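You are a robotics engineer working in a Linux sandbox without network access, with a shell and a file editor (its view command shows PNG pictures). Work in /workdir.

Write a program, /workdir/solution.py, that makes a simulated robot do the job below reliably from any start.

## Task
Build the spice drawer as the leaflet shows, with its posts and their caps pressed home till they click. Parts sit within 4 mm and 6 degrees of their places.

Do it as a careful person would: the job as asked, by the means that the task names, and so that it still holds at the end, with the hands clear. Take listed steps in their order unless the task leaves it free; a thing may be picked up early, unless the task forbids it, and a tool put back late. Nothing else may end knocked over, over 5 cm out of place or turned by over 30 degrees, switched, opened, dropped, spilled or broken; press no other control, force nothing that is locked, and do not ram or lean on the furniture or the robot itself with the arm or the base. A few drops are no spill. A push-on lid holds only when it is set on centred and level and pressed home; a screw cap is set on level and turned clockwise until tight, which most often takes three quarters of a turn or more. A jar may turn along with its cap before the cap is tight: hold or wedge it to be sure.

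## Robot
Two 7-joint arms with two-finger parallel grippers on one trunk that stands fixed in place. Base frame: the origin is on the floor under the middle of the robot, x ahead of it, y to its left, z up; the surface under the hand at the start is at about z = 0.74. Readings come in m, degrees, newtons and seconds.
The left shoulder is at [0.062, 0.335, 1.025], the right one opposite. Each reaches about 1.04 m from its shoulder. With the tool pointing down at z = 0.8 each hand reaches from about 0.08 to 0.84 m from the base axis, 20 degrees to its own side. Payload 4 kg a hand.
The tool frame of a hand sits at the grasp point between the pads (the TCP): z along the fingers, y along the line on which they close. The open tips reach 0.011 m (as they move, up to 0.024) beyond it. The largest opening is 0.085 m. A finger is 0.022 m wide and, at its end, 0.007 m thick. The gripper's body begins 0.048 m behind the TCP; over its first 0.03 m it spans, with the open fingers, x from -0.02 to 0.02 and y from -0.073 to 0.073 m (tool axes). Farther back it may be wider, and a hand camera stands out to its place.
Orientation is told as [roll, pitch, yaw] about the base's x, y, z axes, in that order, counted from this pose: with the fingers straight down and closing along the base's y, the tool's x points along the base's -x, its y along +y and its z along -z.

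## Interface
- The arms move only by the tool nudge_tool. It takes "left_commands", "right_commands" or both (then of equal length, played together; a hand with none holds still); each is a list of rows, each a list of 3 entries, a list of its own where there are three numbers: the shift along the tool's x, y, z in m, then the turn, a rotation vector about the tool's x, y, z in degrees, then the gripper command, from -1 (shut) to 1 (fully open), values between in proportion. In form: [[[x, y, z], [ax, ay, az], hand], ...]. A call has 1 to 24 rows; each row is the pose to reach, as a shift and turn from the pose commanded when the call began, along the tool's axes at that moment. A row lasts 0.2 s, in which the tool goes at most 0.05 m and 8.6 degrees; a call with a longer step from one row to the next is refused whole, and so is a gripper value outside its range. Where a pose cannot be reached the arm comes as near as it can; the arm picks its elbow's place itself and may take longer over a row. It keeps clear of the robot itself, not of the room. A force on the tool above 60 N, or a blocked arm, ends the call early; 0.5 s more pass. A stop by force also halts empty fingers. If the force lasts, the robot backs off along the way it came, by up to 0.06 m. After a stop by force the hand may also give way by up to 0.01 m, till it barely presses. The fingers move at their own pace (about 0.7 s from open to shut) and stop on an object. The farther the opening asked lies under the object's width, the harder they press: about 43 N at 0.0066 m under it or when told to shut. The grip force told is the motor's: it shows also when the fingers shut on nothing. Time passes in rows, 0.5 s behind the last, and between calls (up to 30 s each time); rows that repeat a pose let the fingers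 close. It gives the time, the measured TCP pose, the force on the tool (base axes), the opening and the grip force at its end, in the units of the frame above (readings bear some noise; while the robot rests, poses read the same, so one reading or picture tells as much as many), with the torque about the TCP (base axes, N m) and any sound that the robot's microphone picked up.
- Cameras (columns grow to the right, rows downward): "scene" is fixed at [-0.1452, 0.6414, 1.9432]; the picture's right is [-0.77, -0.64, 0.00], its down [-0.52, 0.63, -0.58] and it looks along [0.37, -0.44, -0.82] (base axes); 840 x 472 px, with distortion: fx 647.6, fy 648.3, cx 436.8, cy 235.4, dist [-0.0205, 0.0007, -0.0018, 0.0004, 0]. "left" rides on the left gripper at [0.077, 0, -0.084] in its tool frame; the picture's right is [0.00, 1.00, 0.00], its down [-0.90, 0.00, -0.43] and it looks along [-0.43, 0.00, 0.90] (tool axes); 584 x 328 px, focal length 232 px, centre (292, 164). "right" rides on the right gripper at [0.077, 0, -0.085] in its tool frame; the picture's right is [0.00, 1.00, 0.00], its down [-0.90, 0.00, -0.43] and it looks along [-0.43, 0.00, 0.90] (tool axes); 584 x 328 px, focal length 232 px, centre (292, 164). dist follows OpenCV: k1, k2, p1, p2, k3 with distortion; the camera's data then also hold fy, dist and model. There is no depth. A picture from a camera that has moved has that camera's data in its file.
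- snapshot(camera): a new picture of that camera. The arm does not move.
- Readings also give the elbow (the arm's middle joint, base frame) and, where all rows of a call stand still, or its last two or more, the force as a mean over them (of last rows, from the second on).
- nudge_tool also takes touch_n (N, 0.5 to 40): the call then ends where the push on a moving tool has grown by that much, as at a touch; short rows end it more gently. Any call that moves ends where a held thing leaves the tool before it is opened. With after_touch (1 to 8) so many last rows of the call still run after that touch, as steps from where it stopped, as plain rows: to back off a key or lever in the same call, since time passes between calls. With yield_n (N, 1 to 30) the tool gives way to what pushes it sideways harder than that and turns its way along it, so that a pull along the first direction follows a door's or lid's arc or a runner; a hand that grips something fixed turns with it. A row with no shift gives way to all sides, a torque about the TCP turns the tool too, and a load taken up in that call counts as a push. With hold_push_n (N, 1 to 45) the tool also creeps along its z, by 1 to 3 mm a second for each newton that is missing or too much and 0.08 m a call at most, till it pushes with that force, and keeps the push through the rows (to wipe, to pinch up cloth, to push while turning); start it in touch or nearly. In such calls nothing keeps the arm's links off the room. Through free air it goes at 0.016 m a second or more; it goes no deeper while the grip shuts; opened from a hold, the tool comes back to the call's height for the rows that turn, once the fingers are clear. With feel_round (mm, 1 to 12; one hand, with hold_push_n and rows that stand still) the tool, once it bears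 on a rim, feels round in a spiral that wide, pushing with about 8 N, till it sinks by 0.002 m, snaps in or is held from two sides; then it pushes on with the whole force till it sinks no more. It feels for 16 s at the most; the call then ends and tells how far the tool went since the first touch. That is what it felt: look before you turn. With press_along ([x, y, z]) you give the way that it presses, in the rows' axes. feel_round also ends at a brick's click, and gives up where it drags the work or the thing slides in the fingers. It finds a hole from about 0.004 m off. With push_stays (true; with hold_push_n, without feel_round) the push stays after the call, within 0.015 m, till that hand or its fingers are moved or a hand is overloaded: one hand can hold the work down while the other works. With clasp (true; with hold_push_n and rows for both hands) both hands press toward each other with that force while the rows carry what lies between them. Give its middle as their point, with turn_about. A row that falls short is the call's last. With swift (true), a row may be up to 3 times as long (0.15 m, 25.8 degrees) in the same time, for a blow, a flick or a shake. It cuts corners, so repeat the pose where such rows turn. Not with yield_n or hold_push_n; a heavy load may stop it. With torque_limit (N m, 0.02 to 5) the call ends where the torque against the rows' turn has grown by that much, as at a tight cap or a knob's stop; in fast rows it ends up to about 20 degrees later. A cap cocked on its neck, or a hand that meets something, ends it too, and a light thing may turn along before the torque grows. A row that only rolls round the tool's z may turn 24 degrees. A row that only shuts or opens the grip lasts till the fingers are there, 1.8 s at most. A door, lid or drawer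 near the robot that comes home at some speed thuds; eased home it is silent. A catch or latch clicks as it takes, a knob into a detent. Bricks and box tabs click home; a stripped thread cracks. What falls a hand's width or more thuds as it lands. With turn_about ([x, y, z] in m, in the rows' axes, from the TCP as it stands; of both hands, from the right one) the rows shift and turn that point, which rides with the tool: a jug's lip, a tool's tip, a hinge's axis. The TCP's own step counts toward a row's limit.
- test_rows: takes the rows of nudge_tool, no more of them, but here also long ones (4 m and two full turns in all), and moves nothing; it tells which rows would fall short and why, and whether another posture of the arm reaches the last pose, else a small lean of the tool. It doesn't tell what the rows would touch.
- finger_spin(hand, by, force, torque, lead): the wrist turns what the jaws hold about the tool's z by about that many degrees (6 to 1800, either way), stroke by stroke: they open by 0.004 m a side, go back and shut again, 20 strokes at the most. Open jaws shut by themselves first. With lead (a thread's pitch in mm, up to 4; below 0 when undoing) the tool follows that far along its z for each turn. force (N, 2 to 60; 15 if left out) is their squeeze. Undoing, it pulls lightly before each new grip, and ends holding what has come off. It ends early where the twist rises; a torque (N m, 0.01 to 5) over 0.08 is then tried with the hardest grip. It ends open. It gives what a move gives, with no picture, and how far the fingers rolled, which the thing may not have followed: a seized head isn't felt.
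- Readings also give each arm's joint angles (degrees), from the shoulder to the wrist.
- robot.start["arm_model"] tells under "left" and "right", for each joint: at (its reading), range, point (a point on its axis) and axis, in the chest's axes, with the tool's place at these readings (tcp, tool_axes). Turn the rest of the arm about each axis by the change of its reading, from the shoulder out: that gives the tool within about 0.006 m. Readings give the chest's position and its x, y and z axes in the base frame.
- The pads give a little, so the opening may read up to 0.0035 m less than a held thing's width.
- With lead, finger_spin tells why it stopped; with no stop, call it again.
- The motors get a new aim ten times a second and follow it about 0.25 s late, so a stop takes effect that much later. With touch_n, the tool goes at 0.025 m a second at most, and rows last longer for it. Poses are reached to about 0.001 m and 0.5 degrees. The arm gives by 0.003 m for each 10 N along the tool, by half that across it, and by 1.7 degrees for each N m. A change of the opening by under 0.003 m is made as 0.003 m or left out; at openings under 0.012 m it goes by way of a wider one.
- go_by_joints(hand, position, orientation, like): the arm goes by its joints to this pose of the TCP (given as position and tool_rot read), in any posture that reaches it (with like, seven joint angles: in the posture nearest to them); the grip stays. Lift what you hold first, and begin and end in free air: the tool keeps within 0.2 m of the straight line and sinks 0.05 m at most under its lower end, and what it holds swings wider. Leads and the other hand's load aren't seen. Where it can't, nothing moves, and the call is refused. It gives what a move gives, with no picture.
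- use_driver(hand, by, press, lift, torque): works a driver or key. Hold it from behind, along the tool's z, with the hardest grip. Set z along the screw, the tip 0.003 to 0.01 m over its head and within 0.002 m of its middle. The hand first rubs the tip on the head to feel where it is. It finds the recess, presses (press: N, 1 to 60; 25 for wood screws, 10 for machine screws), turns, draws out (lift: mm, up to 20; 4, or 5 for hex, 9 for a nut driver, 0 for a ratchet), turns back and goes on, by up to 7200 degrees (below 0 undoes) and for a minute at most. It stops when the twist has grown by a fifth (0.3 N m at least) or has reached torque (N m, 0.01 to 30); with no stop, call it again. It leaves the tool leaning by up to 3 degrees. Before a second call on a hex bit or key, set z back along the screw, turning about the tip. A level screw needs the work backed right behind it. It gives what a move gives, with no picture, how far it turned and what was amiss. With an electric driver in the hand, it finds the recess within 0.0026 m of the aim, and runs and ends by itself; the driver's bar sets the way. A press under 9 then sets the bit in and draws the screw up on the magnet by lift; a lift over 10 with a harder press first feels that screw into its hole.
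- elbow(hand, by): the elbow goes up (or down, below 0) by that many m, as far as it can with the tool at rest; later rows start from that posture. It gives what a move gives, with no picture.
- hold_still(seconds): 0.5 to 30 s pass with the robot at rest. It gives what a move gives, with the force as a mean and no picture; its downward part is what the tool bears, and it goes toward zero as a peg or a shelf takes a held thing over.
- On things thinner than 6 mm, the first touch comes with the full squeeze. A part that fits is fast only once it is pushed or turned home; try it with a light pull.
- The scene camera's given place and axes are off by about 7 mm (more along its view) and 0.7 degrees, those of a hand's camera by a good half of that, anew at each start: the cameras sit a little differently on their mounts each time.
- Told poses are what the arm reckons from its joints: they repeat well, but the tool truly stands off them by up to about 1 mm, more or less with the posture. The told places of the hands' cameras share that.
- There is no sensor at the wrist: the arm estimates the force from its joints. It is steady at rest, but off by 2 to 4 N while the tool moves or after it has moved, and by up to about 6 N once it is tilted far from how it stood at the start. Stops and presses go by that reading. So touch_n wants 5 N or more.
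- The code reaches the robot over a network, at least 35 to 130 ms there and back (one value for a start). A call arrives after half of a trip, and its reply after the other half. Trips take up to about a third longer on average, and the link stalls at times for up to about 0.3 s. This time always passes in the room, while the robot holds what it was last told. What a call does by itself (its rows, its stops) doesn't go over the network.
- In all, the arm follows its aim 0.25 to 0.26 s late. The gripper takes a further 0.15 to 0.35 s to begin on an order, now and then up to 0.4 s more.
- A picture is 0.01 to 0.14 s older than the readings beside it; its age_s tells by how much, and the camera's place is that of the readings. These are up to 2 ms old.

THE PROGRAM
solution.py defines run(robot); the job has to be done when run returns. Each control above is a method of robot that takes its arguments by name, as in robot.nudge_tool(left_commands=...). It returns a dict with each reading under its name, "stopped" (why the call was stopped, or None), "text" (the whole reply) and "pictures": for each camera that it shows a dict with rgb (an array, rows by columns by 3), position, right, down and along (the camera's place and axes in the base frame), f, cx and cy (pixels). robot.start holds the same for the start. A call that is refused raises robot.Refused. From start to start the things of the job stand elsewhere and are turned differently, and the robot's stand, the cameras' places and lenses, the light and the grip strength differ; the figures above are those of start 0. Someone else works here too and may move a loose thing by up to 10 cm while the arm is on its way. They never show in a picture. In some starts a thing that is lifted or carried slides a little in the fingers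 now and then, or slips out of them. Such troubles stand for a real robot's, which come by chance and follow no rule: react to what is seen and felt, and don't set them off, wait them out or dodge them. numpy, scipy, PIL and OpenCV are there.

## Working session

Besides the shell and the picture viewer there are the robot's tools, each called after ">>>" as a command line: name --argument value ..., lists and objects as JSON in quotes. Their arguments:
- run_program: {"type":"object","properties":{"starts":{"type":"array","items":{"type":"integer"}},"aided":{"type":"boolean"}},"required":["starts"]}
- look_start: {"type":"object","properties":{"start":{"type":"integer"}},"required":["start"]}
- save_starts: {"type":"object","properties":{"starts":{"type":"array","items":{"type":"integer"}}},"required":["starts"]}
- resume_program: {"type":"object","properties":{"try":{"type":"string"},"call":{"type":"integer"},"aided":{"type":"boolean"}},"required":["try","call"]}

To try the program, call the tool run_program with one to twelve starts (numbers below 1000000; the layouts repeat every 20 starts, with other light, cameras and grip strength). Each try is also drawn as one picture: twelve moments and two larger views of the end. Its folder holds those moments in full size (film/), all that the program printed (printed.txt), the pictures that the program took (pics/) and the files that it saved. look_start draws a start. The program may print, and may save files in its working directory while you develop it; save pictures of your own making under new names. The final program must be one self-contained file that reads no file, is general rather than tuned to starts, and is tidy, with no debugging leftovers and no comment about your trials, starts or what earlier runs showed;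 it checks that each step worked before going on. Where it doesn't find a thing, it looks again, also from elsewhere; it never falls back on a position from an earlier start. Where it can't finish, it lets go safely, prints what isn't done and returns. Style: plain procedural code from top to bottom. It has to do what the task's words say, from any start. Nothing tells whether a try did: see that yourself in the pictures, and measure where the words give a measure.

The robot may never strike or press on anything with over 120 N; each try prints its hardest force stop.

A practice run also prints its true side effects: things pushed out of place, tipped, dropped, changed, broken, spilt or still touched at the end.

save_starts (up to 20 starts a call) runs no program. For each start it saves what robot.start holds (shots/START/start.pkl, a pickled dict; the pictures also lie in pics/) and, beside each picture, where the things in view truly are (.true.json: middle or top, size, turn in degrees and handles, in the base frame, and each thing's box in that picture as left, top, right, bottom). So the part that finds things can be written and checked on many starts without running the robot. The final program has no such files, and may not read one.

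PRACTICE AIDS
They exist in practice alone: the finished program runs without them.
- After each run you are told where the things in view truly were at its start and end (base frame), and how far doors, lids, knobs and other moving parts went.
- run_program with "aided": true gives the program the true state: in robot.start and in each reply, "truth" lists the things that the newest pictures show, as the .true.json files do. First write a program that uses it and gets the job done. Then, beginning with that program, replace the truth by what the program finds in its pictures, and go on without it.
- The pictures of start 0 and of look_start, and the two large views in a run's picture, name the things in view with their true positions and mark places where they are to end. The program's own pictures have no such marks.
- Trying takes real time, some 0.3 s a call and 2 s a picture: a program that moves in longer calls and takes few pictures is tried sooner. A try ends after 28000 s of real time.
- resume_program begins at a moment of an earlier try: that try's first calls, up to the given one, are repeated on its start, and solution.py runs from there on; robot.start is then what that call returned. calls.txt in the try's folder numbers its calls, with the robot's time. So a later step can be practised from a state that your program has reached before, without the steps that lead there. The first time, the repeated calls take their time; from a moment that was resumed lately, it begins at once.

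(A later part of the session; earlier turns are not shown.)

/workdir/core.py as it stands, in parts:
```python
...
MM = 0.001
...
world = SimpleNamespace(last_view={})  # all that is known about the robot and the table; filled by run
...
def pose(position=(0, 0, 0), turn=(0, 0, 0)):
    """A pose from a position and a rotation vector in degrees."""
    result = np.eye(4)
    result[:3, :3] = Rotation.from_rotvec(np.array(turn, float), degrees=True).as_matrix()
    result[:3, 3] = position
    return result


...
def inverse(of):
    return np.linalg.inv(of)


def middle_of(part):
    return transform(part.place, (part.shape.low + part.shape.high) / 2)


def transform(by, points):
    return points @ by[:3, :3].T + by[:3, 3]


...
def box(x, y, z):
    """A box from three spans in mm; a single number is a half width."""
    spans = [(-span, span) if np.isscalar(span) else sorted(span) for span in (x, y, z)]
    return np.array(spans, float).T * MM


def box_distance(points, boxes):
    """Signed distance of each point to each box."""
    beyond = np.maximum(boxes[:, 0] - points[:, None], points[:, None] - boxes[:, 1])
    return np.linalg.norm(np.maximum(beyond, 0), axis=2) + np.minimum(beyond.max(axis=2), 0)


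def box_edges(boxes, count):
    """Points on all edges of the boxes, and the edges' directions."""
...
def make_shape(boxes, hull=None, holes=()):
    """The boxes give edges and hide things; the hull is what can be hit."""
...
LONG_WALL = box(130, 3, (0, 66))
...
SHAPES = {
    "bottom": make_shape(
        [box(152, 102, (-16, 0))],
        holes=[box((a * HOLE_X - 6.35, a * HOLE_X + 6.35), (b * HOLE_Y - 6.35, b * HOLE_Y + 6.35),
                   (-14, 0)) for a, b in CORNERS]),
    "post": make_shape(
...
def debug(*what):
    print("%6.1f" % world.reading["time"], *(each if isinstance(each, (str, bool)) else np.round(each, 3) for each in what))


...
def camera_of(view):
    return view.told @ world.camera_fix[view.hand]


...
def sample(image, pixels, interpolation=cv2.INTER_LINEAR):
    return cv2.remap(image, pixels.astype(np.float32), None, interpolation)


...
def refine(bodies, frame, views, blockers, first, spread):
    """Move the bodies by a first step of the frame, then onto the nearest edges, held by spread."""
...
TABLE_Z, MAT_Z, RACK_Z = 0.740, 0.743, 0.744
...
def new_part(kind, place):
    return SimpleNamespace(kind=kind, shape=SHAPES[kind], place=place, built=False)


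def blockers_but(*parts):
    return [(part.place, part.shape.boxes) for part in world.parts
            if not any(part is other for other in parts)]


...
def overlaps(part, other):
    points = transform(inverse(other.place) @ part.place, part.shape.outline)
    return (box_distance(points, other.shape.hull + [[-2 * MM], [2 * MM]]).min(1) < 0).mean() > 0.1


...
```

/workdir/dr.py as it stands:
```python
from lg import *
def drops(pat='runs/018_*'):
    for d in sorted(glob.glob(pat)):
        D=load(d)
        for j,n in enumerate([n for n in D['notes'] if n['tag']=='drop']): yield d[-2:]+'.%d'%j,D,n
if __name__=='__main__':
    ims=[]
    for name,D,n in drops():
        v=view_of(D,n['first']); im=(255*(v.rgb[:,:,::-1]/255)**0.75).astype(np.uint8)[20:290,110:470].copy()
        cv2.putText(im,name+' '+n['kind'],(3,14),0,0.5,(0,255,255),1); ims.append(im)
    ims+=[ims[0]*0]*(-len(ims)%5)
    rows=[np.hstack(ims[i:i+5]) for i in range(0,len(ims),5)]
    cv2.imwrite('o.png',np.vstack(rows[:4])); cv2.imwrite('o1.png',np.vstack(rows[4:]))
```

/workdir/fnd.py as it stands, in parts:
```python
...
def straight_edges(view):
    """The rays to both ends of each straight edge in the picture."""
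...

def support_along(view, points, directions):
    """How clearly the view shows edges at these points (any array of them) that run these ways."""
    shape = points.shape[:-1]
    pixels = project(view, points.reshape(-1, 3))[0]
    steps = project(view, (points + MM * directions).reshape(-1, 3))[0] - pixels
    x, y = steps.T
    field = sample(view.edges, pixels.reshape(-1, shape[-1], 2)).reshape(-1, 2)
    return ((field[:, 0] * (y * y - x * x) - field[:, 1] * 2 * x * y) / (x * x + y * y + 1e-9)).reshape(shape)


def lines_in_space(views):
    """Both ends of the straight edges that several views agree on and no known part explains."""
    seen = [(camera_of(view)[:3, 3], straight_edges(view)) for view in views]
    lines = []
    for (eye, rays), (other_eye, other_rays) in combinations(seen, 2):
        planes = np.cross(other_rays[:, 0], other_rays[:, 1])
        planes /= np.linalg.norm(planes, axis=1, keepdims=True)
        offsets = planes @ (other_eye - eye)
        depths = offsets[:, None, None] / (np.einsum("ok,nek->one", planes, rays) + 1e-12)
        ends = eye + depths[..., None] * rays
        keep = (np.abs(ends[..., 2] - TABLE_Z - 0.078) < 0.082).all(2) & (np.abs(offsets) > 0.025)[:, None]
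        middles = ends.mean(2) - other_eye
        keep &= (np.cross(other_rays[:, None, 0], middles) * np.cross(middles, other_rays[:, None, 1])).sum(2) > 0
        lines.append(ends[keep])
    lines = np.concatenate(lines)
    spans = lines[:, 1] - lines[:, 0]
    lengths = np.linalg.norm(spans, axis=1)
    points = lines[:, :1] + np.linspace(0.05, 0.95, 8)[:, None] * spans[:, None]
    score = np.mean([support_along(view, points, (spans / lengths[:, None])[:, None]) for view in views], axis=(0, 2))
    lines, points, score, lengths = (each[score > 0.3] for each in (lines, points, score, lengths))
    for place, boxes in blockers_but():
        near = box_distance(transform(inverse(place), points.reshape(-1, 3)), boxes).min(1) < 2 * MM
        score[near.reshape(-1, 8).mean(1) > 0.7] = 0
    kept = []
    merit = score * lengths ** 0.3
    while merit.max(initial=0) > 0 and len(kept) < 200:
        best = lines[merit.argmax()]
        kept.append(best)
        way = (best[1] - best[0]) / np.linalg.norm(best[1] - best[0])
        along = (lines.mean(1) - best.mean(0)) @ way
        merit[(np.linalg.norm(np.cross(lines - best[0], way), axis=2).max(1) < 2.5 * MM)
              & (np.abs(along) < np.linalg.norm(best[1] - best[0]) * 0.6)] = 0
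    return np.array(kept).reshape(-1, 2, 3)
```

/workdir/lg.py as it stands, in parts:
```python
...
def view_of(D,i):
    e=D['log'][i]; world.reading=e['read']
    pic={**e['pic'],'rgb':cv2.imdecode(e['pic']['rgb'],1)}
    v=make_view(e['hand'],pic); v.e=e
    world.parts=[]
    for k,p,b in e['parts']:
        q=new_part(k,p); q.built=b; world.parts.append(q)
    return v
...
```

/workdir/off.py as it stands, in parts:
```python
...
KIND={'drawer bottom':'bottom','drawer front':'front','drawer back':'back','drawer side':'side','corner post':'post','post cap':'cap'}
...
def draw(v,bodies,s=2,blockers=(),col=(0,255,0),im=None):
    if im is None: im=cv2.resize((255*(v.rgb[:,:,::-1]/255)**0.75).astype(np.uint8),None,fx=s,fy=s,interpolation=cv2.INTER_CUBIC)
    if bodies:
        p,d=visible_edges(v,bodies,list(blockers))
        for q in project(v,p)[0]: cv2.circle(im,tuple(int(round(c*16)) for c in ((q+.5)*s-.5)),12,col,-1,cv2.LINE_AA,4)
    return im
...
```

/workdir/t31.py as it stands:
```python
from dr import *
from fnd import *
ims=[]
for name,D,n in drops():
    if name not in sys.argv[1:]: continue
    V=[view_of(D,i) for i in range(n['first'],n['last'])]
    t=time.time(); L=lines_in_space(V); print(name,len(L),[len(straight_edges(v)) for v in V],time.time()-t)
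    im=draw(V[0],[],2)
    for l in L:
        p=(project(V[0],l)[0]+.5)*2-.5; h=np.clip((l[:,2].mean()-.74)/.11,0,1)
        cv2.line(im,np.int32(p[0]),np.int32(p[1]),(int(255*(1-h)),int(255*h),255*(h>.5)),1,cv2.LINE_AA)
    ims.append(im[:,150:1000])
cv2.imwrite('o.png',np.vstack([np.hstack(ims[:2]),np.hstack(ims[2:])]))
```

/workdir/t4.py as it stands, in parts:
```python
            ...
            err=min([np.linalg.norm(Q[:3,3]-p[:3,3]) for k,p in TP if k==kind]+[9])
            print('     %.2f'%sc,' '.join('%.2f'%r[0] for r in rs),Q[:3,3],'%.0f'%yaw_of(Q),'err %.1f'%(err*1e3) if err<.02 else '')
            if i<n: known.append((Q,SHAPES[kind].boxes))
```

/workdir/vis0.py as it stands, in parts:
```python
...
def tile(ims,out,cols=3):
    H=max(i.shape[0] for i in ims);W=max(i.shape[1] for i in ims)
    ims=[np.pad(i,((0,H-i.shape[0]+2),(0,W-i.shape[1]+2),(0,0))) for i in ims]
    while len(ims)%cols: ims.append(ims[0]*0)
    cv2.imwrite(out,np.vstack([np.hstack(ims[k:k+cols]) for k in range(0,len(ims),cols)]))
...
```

View /workdir/o.png

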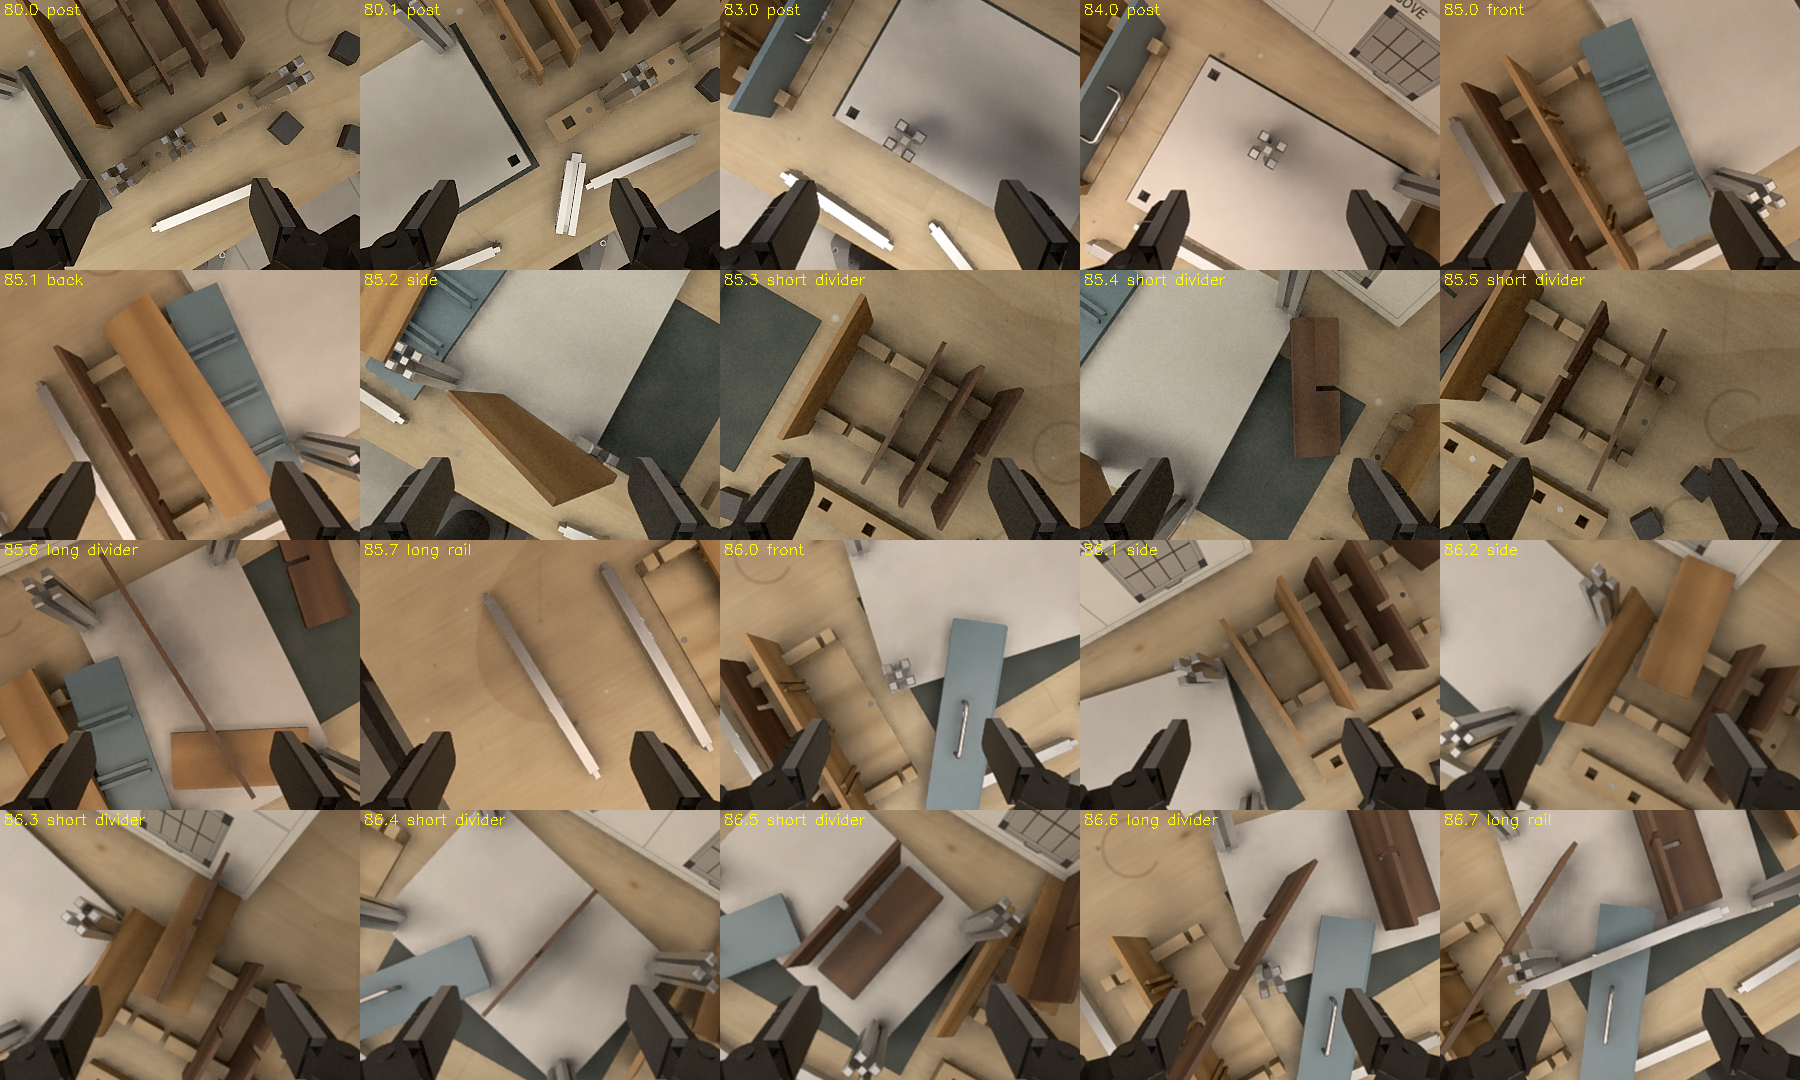

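```bash
cd /workdir; export OMP_NUM_THREADS=1 OPENBLAS_NUM_THREADS=1; python3 - <<'EOF'
s=open('fnd.py').read()
old=s[s.index('def support_along'):s.index('def lines_in_space')]
new='''def support_along(view, points, directions):
    """How clearly the view shows edges at these points (any array of them) that run these ways."""
    local = np.float32(transform(inverse(camera_of(view)), points))
    ways = np.float32(directions @ camera_of(view)[:3, :3])
    slope = local[..., :2] / np.maximum(local[..., 2:], MM)
    x, y = np.moveaxis(ways[..., :2] - slope * ways[..., 2:], -1, 0)
    pixels = (slope * view.focal + view.centre).reshape(-1, 2)
    rows = np.resize(pixels, (len(pixels) // 1000 + 1, 1000, 2))
    field = sample(view.edges, rows).reshape(-1, 2)[:len(pixels)].reshape(slope.shape)
    return (field[..., 0] * (y * y - x * x) - field[..., 1] * 2 * x * y) / (x * x + y * y + 0.01)


'''
s=s.replace(old,new)
open('fnd.py','w').write(s)
EOF
python3 t31.py 84.0 88.0 89.4 91.6 && echo ok
```

```text
84.0 200 [328, 333, 340, 377, 355, 332, 304] 3.399397611618042Traceback (most recent call last):
  File "/workdir/t31.py", line 11, in <module>
    cv2.line(im,np.int32(p[0]),np.int32(p[1]),(int(255*(1-h)),int(255*h),255*(h>.5)),1,cv2.LINE_AA)
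    ~~~~~~~~^^^^^^^^^^^^^^^^^^^^^^^^^^^^^^^^^^^^^^^^^^^^^^^^^^^^^^^^^^^^^^^^^^^^^^^^^^^^^^^^^^^^^^^
cv2.error: OpenCV(4.12.0) :-1: error: (-5:Bad argument) in function 'line'
> Overload resolution failed:
>  - Scalar value for argument 'color' is not numeric
>  - Scalar value for argument 'color' is not numeric
```

```bash
cd /workdir; export OMP_NUM_THREADS=1 OPENBLAS_NUM_THREADS=1; sed -i 's/255\*(h>.5))/int(255*(h>.5)))/' t31.py; python3 t31.py 84.0 88.0 89.4 91.6 && echo ok
```

```text
84.0 200 [328, 333, 340, 377, 355, 332, 304] 2.7230148315429688
88.0 200 [326, 298, 351, 344, 346, 388, 347] 3.297914981842041
89.4 200 [305, 282, 311, 363, 338, 330, 300] 2.2387328147888184
91.6 200 [340, 286, 330, 341, 340, 305, 293] 2.065617561340332
ok
```

View /workdir/o.png

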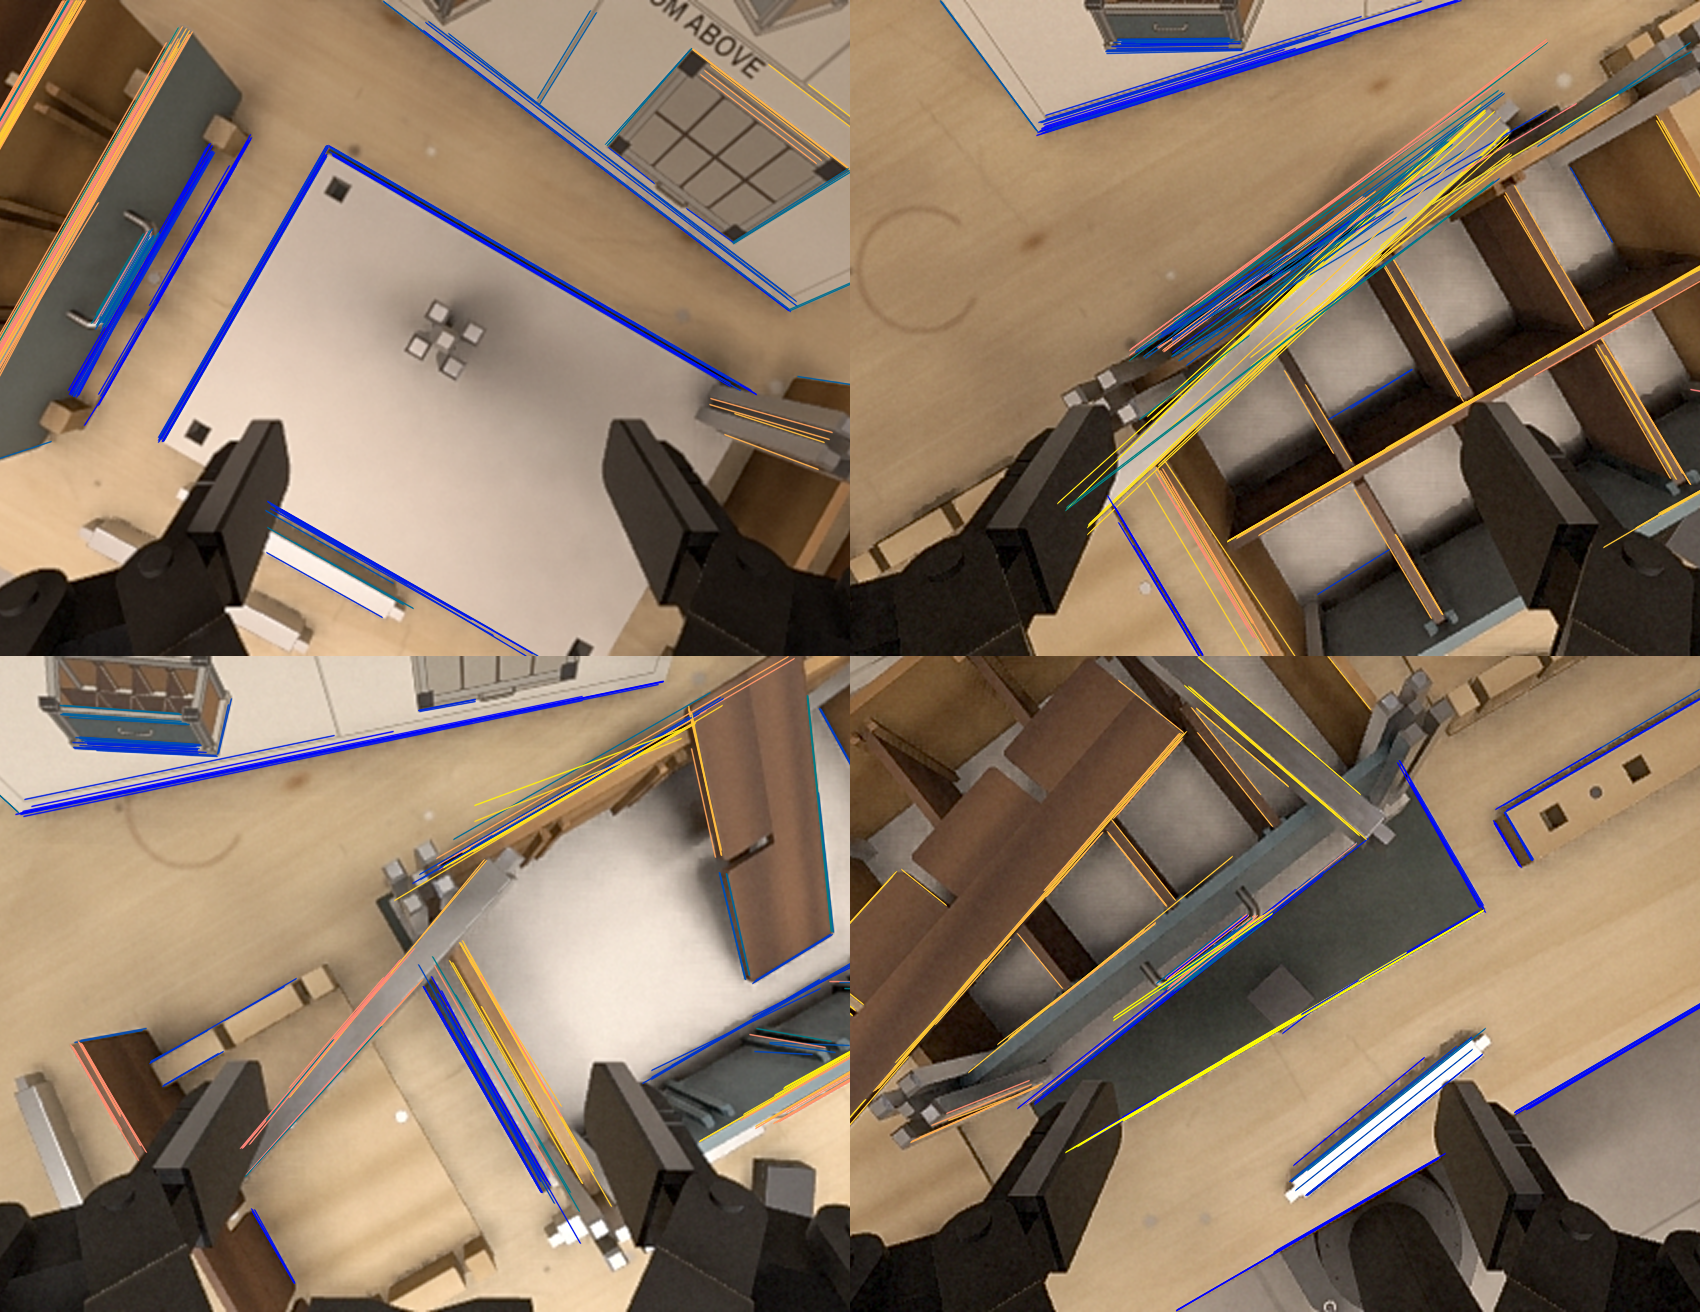

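```bash
cd /workdir; export OMP_NUM_THREADS=1 OPENBLAS_NUM_THREADS=1; python3 - <<'EOF'
s=open('fnd.py').read()
s=s[:s.index('def lines_in_space')]
s+='''def lines_in_space(views):
    """The ends of the straight edges that several views agree on and that no known part explains."""
    seen = [(camera_of(view)[:3, 3], straight_edges(view)) for view in views]
    lines, scores = [], []
    for eye, rays in seen:
        eyes = np.vstack([np.tile(other, (len(each), 1)) for other, each in seen if each is not rays]) - eye
        others = np.vstack([each for _, each in seen if each is not rays])
        planes = unit(np.cross(others[:, 0], others[:, 1]))
        offsets = (planes * eyes).sum(1)
        for pair in rays:
            ends = (offsets[:, None] / (planes @ pair.T + 1e-12))[..., None] * pair
            middles = ends.mean(1) - eyes
            ends = eye + ends[((np.cross(others[:, 0], middles) * np.cross(middles, others[:, 1])).sum(1) > 0)
                              & (np.abs(eye[2] + ends[..., 2] - TABLE_Z - 0.078) < 0.082).all(1)
                              & (np.abs(offsets) > 0.025)]
            if len(ends):
                points = np.linspace(ends[:, 0], ends[:, 1], 10, axis=1)[:, 1:-1]
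                ways = unit(ends[:, 1:] - ends[:, :1])
                score = np.mean([support_along(view, points, ways) for view in views], axis=(0, 2))
                lines.append(ends[score.argmax()])
                scores.append(score.max())
    lines, scores, kept = np.reshape(lines, (-1, 2, 3)), np.array(scores), []
    for place, boxes in blockers_but():
        points = transform(inverse(place), np.linspace(lines[:, 0], lines[:, 1], 5).reshape(-1, 3))
        scores[(box_distance(points, boxes).min(1) < 2.5 * MM).reshape(5, -1).mean(0) > 0.7] = 0
    while scores.max(initial=0) > 0.25:
        best = lines[scores.argmax()]
        kept.append(best)
        scores[(np.linalg.norm(np.cross(lines - best[0], unit(best[1] - best[0])), axis=2).max(1) < 2 * MM)
               & (np.linalg.norm(lines.mean(1) - best.mean(0), axis=1) < np.linalg.norm(best[1] - best[0]))] = 0
    return kept


def unit(vectors):
    return vectors / np.linalg.norm(vectors, axis=-1, keepdims=True)


def body_of(kind):
    """The plain box that gives a part its outline."""
    shape = SHAPES[kind]
    return {"front": LONG_WALL, "back": LONG_WALL, "post": shape.hull[0], "long rail": shape.hull[0],
            "short rail": shape.hull[0]}.get(kind, np.array([shape.low, shape.high]))


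def outline_scores(half, places, views):
    """For each pose of a box about its middle, how well the edges that face the views match them."""
    points, directions = box_edges([np.array([-half, half])], lambda length: np.arange(0.1, 1, 0.2))
    faces = np.sign(points) * (1 - directions)
    turns, middles = places[:, :3, :3].transpose(0, 2, 1), places[:, None, :3, 3]
    weights = np.sqrt(directions @ half)
    total, count = 0, 0
    for view in views:
        eyes = np.einsum("nij,nkj->nki", turns, camera_of(view)[:3, 3] - middles)
        facing = (faces * eyes > half).any(2) * weights
        total += (facing * support_along(view, points @ turns + middles, directions @ turns)).sum(1)
        count += facing.sum(1)
    return total / count


def boxes_on(line, half, views):
    """The best poses of a box, long along its x, that has this line as an edge; with their scores."""
    way = unit(line[1] - line[0])
    frame = pose(line.mean(0), Rotation.align_vectors(way, [1, 0, 0])[0].as_rotvec(degrees=True))
    rolls = np.tile(np.eye(4), (int(6.3 * np.linalg.norm(half[1:]) / (1.5 * MM)) + 12, 1, 1))
    rolls[:, :3, :3] = Rotation.from_euler("x", np.arange(len(rolls)) * 2 * np.pi / len(rolls)).as_matrix()
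    places = np.concatenate([frame @ rolls @ pose(half * [0, 1, side]) for side in (-1, 1)])
    places = places[places[:, 2, 3] - np.abs(places[:, 2, 1:3]) @ half[1:] > TABLE_Z - 4 * MM]
    play = abs(half[0] - np.linalg.norm(line[1] - line[0]) / 2) + 6 * MM
    slides = np.array([pose((shift, 0, 0)) for shift in np.arange(-play, play, 1.5 * MM)])
    if not len(places):
        return []
    places = places[outline_scores(half, places, views).argsort()[-2:]]
    places = (places[:, None] @ slides).reshape(-1, 4, 4)
    scores = outline_scores(half, places, views)
    return [(scores.max(), places[scores.argmax()])]


def settle(part, views, ignored=()):
    middle = part.place @ pose((part.shape.low + part.shape.high) / 2)
    result = refine([(part.shape, part.place)], middle, views, blockers_but(part, *ignored), np.zeros(6), [3 * MM] * 3 + [5] * 3)
    result.place = result.motion @ part.place
    return result


def find_anyhow(kind, lines, views, log=None):
    """A part of this kind in any pose, from the lines that could be its long edges."""
    body = body_of(kind)
    order = np.argsort(body[0] - body[1], kind="stable")
    half = (body[1] - body[0])[order] / 2
    into = pose(-body.mean(0))
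    ways = [turn for turn in Rotation.create_group("O").as_matrix()
            if np.allclose(np.abs(turn @ (body[1] - body[0])), 2 * half)]
    flips = []
    for turn in ways:
        flips.append(np.eye(4)); flips[-1][:3, :3] = turn
    guesses = [entry for line in lines if 0.4 < np.linalg.norm(line[1] - line[0]) / half[0] < 2.4
               for entry in boxes_on(line, half, views)]
    plain = SimpleNamespace(kind=kind, shape=make_shape([np.array([-half, half])]))
    tried, fits = [], []
    for score, place in sorted(guesses, key=lambda entry: -entry[0]):
        plain.place = place
        if len(tried) >= 12: break
        if any(overlaps(plain, other) for other in world.parts) or any(
                np.linalg.norm(place[:3, 3] - other[:3, 3]) < 2 * MM for other in tried):
            continue
        tried.append(place)
        fits.append(settle(plain, views)); fits[-1].score = score
    fits.sort(key=lambda each: -each.merit)
    best = []
    for each in fits[:3]:
        results = [settle(new_part(kind, each.place @ flip @ into), views) for flip in flips]
        best.append(max(results, key=lambda result: result.merit)); best[-1].all = sorted(round(r.merit) for r in results); best[-1].box = each
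    return sorted(best, key=lambda result: -result.merit), len(guesses)
'''
open('fnd.py','w').write(s)
EOF
cat > t32.py <<'EOF'
from dr import *
from fnd import *
from off import KIND
ims=[];out={}
for name,D,n in drops(sys.argv[1]):
    if sys.argv[2:] and name not in sys.argv[2:]: continue
    V=[view_of(D,i) for i in range(n['first'],n['last'])]
    if name[-1]=='0': known=[]
    for k,p in known: world.parts.append(new_part(k,p))
    t=time.time(); L=lines_in_space(V); t1=time.time()
    R,g=find_anyhow(n['kind'],L,V)
    print(name,n['kind'],len(L),g,'%.1f+%.1fs'%(t1-t,time.time()-t1),end=' ')
    im=draw(V[1],[],1)
    if R:
        r=R[0]; p=new_part(n['kind'],r.place); c=middle_of(p); known.append((p.kind,r.place))
        T=[t for v in V for t in v.e['truth'] or [] if KIND.get(t['name'],t['name'])==p.kind]
        e=min([np.linalg.norm(c-t['centre']) for t in T],default=9)
        print('err %.1f'%(e*1e3),'up',r.place[2,:3],'score %.2f share %.2f n %d'%(r.box.score,r.share,r.count),r.all[-4:],[round(x.merit) for x in R[1:]])
        im=draw(V[1],[(p.shape,p.place)],2,blockers_but())[::1,::1]
    else: print(); im=draw(V[1],[],2)
    im=cv2.resize(im[40:580,220:940],(450,338),interpolation=cv2.INTER_AREA); cv2.putText(im,name+' '+n['kind'],(3,14),0,0.5,(0,255,255),1); ims.append(im)
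ims+=[ims[0]*0]*(-len(ims)%4)
cv2.imwrite('o_%s.png'%sys.argv[1][-6:].replace('*','').replace('[','').replace(']',''),np.vstack([np.hstack(ims[i:i+4]) for i in range(0,len(ims),4)]))
EOF
(python3 t32.py 'runs/018_start8[0-6]' > a.txt 2>&1 &  python3 t32.py 'runs/018_start[89][189]' > b.txt 2>&1; wait); cat a.txt b.txt; ls o_*
```

```text
80.0 post 1021 786 3.5+13.4s err 0.4 up [ 0. -0.  1.] score 0.45 share 0.75 n 1842 [729, 729, 729, 729] [-24, -123]
80.1 post 939 726 5.1+15.4s err 0.6 up [-1.    0.02 -0.  ] score 0.57 share 0.73 n 1458 [548, 548, 548, 548] [547, 517]
83.0 post 770 531 7.7+15.5s err 184.6 up [-0. -0.  1.] score 0.58 share 0.76 n 1729 [715, 715, 715, 715] [709, 524]
84.0 post 921 629 3.1+10.3s err 0.9 up [ 0. -0.  1.] score 0.58 share 0.75 n 1772 [709, 709, 709, 709] [-35, -80]
85.0 front 685 160 2.1+4.5s err 0.7 up [-0.01  1.   -0.04] score 0.59 share 0.80 n 1911 [257, 275, 623, 864] [861, 861]
85.1 back 634 120 1.7+3.8s err 0.6 up [ 0.03 -0.98  0.18] score 0.62 share 0.91 n 564 [-108, -55, 287, 319] [319, 319]
85.2 side 661 268 1.8+6.1s err 1.0 up [ 0.66 -0.28  0.7 ] score 0.45 share 0.57 n 542 [120, 120, 120, 120] [91, 89]
85.3 short divider 530 201 1.4+4.6s err 1.1 up [-0. -0.  1.] score 0.67 share 0.80 n 838 [294, 294, 379, 379] [377, 377]
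85.4 short divider 701 264 2.0+7.4s err 1.4 up [ 0.07  0.99 -0.1 ] score 0.36 share 0.68 n 807 [163, 163, 270, 270] [269, 100]
85.5 short divider 578 225 1.9+5.7s err 1.4 up [-0. -0.  1.] score 0.61 share 0.84 n 850 [334, 334, 420, 420] [399, 138]
85.6 long divider 852 204 3.2+8.1s err 247.0 up [-0.    1.   -0.01] score 0.34 share 0.66 n 526 [146, 146, 161, 161] [160, 149]
85.7 long rail 754 200 2.3+4.6s err 0.7 up [-0.  0.  1.] score 0.66 share 0.84 n 735 [360, 360, 360, 360] [356, 176]
86.0 front 774 189 1.8+5.6s err 0.8 up [ 0.04 -1.    0.  ] score 0.68 share 0.90 n 412 [-190, -109, 191, 225] [224, 224]
86.1 side 879 383 2.5+8.8s err 0.8 up [ 0.   -0.01  1.  ] score 0.58 share 0.93 n 508 [293, 293, 293, 293] [293, 291]
86.2 side 808 372 2.0+9.3s err 1.1 up [-0.07  1.   -0.01] score 0.59 share 0.82 n 501 [238, 238, 238, 238] [238, 238]
86.3 short divider 846 336 2.4+8.0s err 149.3 up [0.   0.84 0.55] score 0.34 share 0.70 n 208 [63, 63, 72, 72] [62, 51]
86.4 short divider 966 416 2.6+9.0s err 1.1 up [-0.01 -0.01  1.  ] score 0.61 share 0.73 n 801 [248, 248, 307, 307] [274, 177]
86.5 short divider 871 389 2.4+7.5s err 113.9 up [ 0.04 -0.13 -0.99] score 0.48 share 0.48 n 736 [76, 76, 98, 98] [97, 94]
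86.6 long divider 828 183 2.1+5.5s err 0.5 up [ 0.22 -0.32  0.92] score 0.59 share 0.86 n 930 [318, 318, 472, 472] [472, 472]
86.7 long rail 868 208 2.4+5.6s err 0.9 up [ 0.02 -0.09 -1.  ] score 0.52 share 0.78 n 622 [265, 265, 265, 265] [192, 117]
88.0 long rail 921 163 3.5+4.1s err 0.3 up [ 0.   -0.02 -1.  ] score 0.59 share 0.82 n 603 [281, 281, 281, 281] [275, 131]
89.0 short divider 788 364 2.3+14.3s err 1.1 up [ 0. -0.  1.] score 0.61 share 0.76 n 866 [278, 278, 351, 351] [347, 345]
89.1 short divider 757 361 3.0+9.0s err 0.3 up [-0.45  0.89 -0.01] score 0.69 share 0.83 n 871 [325, 325, 419, 419] [213, 99]
89.2 short divider 731 336 1.9+7.6s err 0.9 up [0. 0. 1.] score 0.66 share 0.79 n 875 [311, 311, 382, 382] [363, 362]
89.3 long divider 678 140 1.7+4.1s err 0.9 up [ 0. -0.  1.] score 0.72 share 0.86 n 1164 [447, 447, 589, 589] [589, 589]
89.4 long rail 910 200 3.2+5.2s err 0.6 up [-0.39  0.12  0.91] score 0.42 share 0.76 n 614 [249, 249, 249, 249] [91, 87]
89.5 long rail 935 249 3.6+6.1s err 0.3 up [ 0.37  0.1  -0.93] score 0.55 share 0.83 n 684 [326, 326, 326, 326] [325, 144]
89.6 short rail 954 460 3.3+6.1s err 0.4 up [ 0.   -0.02 -1.  ] score 0.55 share 0.81 n 482 [222, 222, 222, 222] [221, 21]
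89.7 short rail 864 455 2.6+6.4s err 0.6 up [0.5  0.76 0.42] score 0.43 share 0.74 n 717 [282, 282, 282, 282] [278, 92]
91.0 long divider 752 137 2.9+3.7s err 0.7 up [-0.06  1.   -0.01] score 0.71 share 0.79 n 1349 [223, 223, 594, 594] [156, 104]
91.1 long rail 565 114 1.6+2.8s err 0.4 up [-0.   -0.01  1.  ] score 0.65 share 0.87 n 714 [373, 373, 373, 373] [212, 188]
91.2 long rail 591 149 1.4+3.9s err 1.0 up [-0.    0.01 -1.  ] score 0.60 share 0.85 n 701 [350, 350, 350, 350] [348, 347]
91.3 short rail 873 384 3.3+6.1s err 0.8 up [0.07 0.01 1.  ] score 0.44 share 0.81 n 680 [313, 313, 313, 313] [301, 298]
91.4 short rail 888 430 2.5+7.2s err 8.1 up [ 0.01  1.   -0.03] score 0.51 share 0.50 n 698 [105, 105, 105, 105] [86, 51]
91.5 cap 810 584 2.6+6.8s err 9000.0 up [-0. -0.  1.] score 0.46 share 0.90 n 346 [190, 190, 190, 190] [189, 189]
91.6 cap 821 505 3.1+6.5s err 9000.0 up [0.01 0.01 1.  ] score 0.38 share 0.77 n 366 [155, 155, 155, 155] [154, 152]
o_189.png
o_80-6.png
```

```bash
cd /workdir; python3 - <<'EOF'
import cv2,numpy as np
a=cv2.imread('o_80-6.png'); b=cv2.imread('o_189.png')
def t(im,i): return im[(i//4)*338:(i//4+1)*338,(i%4)*450:(i%4+1)*450]
cv2.imwrite('o.png',cv2.resize(np.vstack([np.hstack([t(a,10),t(a,15)]),np.hstack([t(a,17),t(b,13)])]),None,fx=1.4,fy=1.4))
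EOF
```

```text
(no output)
```

View /workdir/o.png

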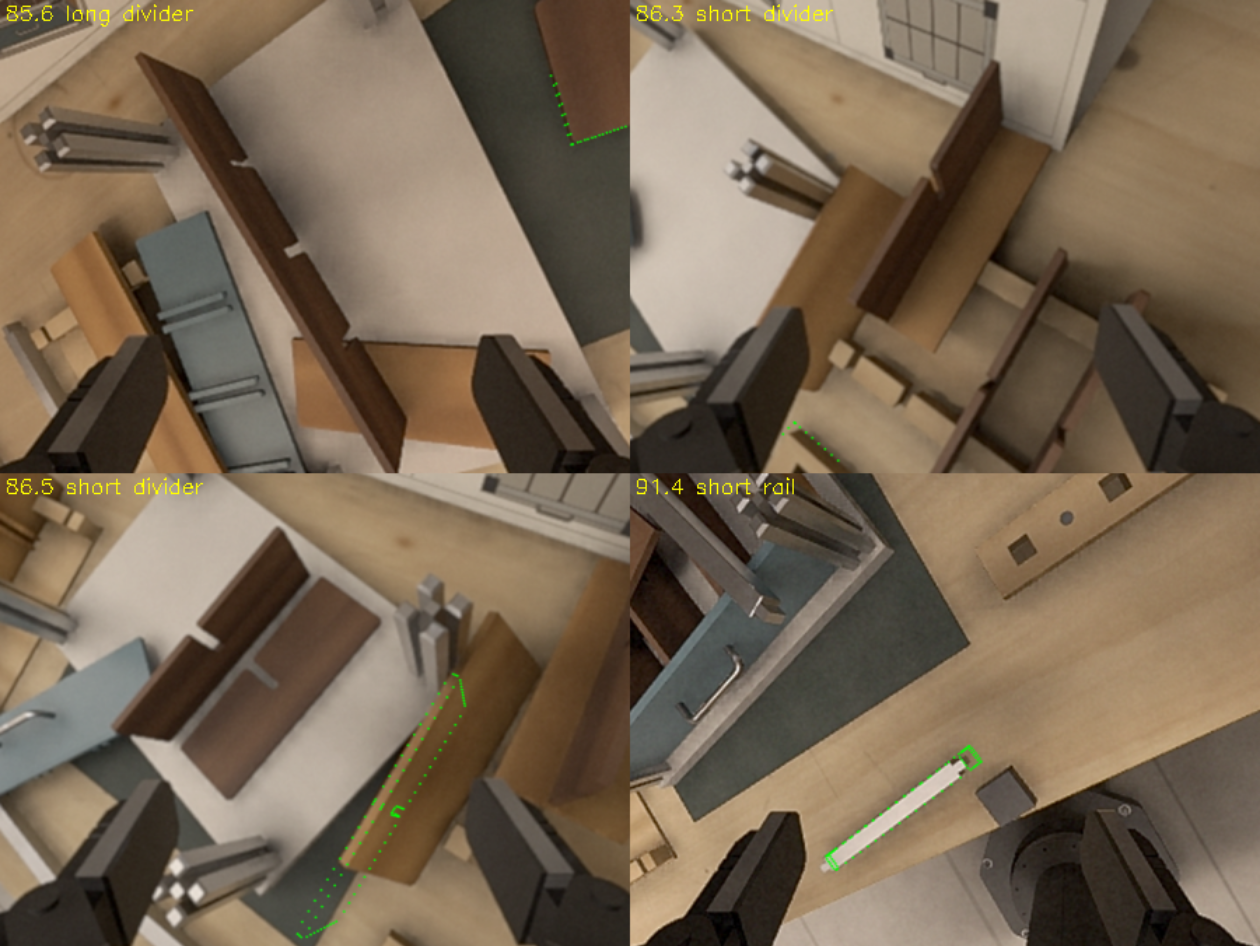

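```bash
cd /workdir; cp -r src src_v1; python3 - <<'EOF'
import glob,re,numpy as np
dr=[];cal=[];cf=[];hd=[]
for f in sorted(glob.glob('runs/01[348]_*/debug.txt')):
    for l in open(f):
        w=l.split()
        if len(w)>4 and w[1]=='drawer': dr.append((float(w[3]),int(w[4]),f[5:16],w[0],w[2]))
        if len(w)>3 and w[1] in('left','right'): cal.append(float(w[2]))
        m=re.match(r'\s*[\d.]+\s+confirm ([a-z ]+) ([\d.]+) (\d+)',l)
        if m: cf.append((float(m[2]),m[1],int(m[3]),f[5:16]))
dr.sort(); print(len(dr),dr[:14]); print(np.percentile([d[0] for d in dr],[1,5,50]), np.percentile([d[1] for d in dr],[0,1,5,50]))
print('cal',np.round(sorted(cal)[:8],2),np.median(cal)); cf.sort(); print(len(cf),cf[:30])
EOF
```

```text
2711 [(0.045, 331, '014_start65', '461.7', 'right'), (0.083, 108, '014_start65', '314.7', 'right'), (0.131, 655, '014_start71', '1104.8', 'left'), (0.407, 369, '013_start60', '914.5', 'left'), (0.44, 364, '014_start70', '855.1', 'left'), (0.458, 312, '014_start71', '752.0', 'right'), (0.46, 309, '014_start71', '700.4', 'right'), (0.461, 347, '014_start71', '940.2', 'right'), (0.47, 296, '014_start70', '857.9', 'left'), (0.473, 391, '014_start70', '914.6', 'left'), (0.484, 638, '014_start70', '1011.4', 'left'), (0.496, 367, '013_start61', '1034.1', 'right'), (0.496, 597, '013_start60', '1140.1', 'right'), (0.496, 611, '014_start71', '811.6', 'right')]
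[0.5234 0.5905 0.73  ] [ 22.  58.  85. 652.]
cal [0.73 0.78 0.8  0.83 0.84 0.84 0.84 0.87] 0.9375
1030 [(0.0, 'long rail', 66, '014_start74'), (0.003, 'long rail', 398, '014_start63'), (0.007, 'post', 993, '014_start65'), (0.062, 'post', 993, '014_start65'), (0.067, 'long rail', 357, '014_start74'), (0.1, 'post', 992, '018_start83'), (0.126, 'long divider', 477, '014_start64'), (0.176, 'short divider', 421, '018_start83'), (0.25, 'long rail', 60, '014_start74'), (0.316, 'long rail', 310, '014_start74'), (0.363, 'cap', 171, '018_start83'), (0.377, 'long rail', 316, '014_start74'), (0.409, 'long rail', 115, '014_start74'), (0.444, 'post', 270, '018_start87'), (0.458, 'long rail', 177, '014_start74'), (0.459, 'long rail', 133, '014_start74'), (0.465, 'long divider', 512, '014_start74'), (0.465, 'post', 198, '018_start86'), (0.477, 'post', 262, '018_start87'), (0.485, 'post', 511, '018_start87'), (0.492, 'post', 510, '018_start87'), (0.5, 'post', 812, '018_start87'), (0.502, 'post', 811, '018_start87'), (0.507, 'post', 809, '018_start87'), (0.509, 'post', 271, '013_start62'), (0.51, 'post', 512, '018_start87'), (0.513, 'post', 339, '018_start86'), (0.52, 'post', 519, '018_start88'), (0.526, 'long rail', 359, '014_start74'), (0.529, 'post', 819, '018_start88')]
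```

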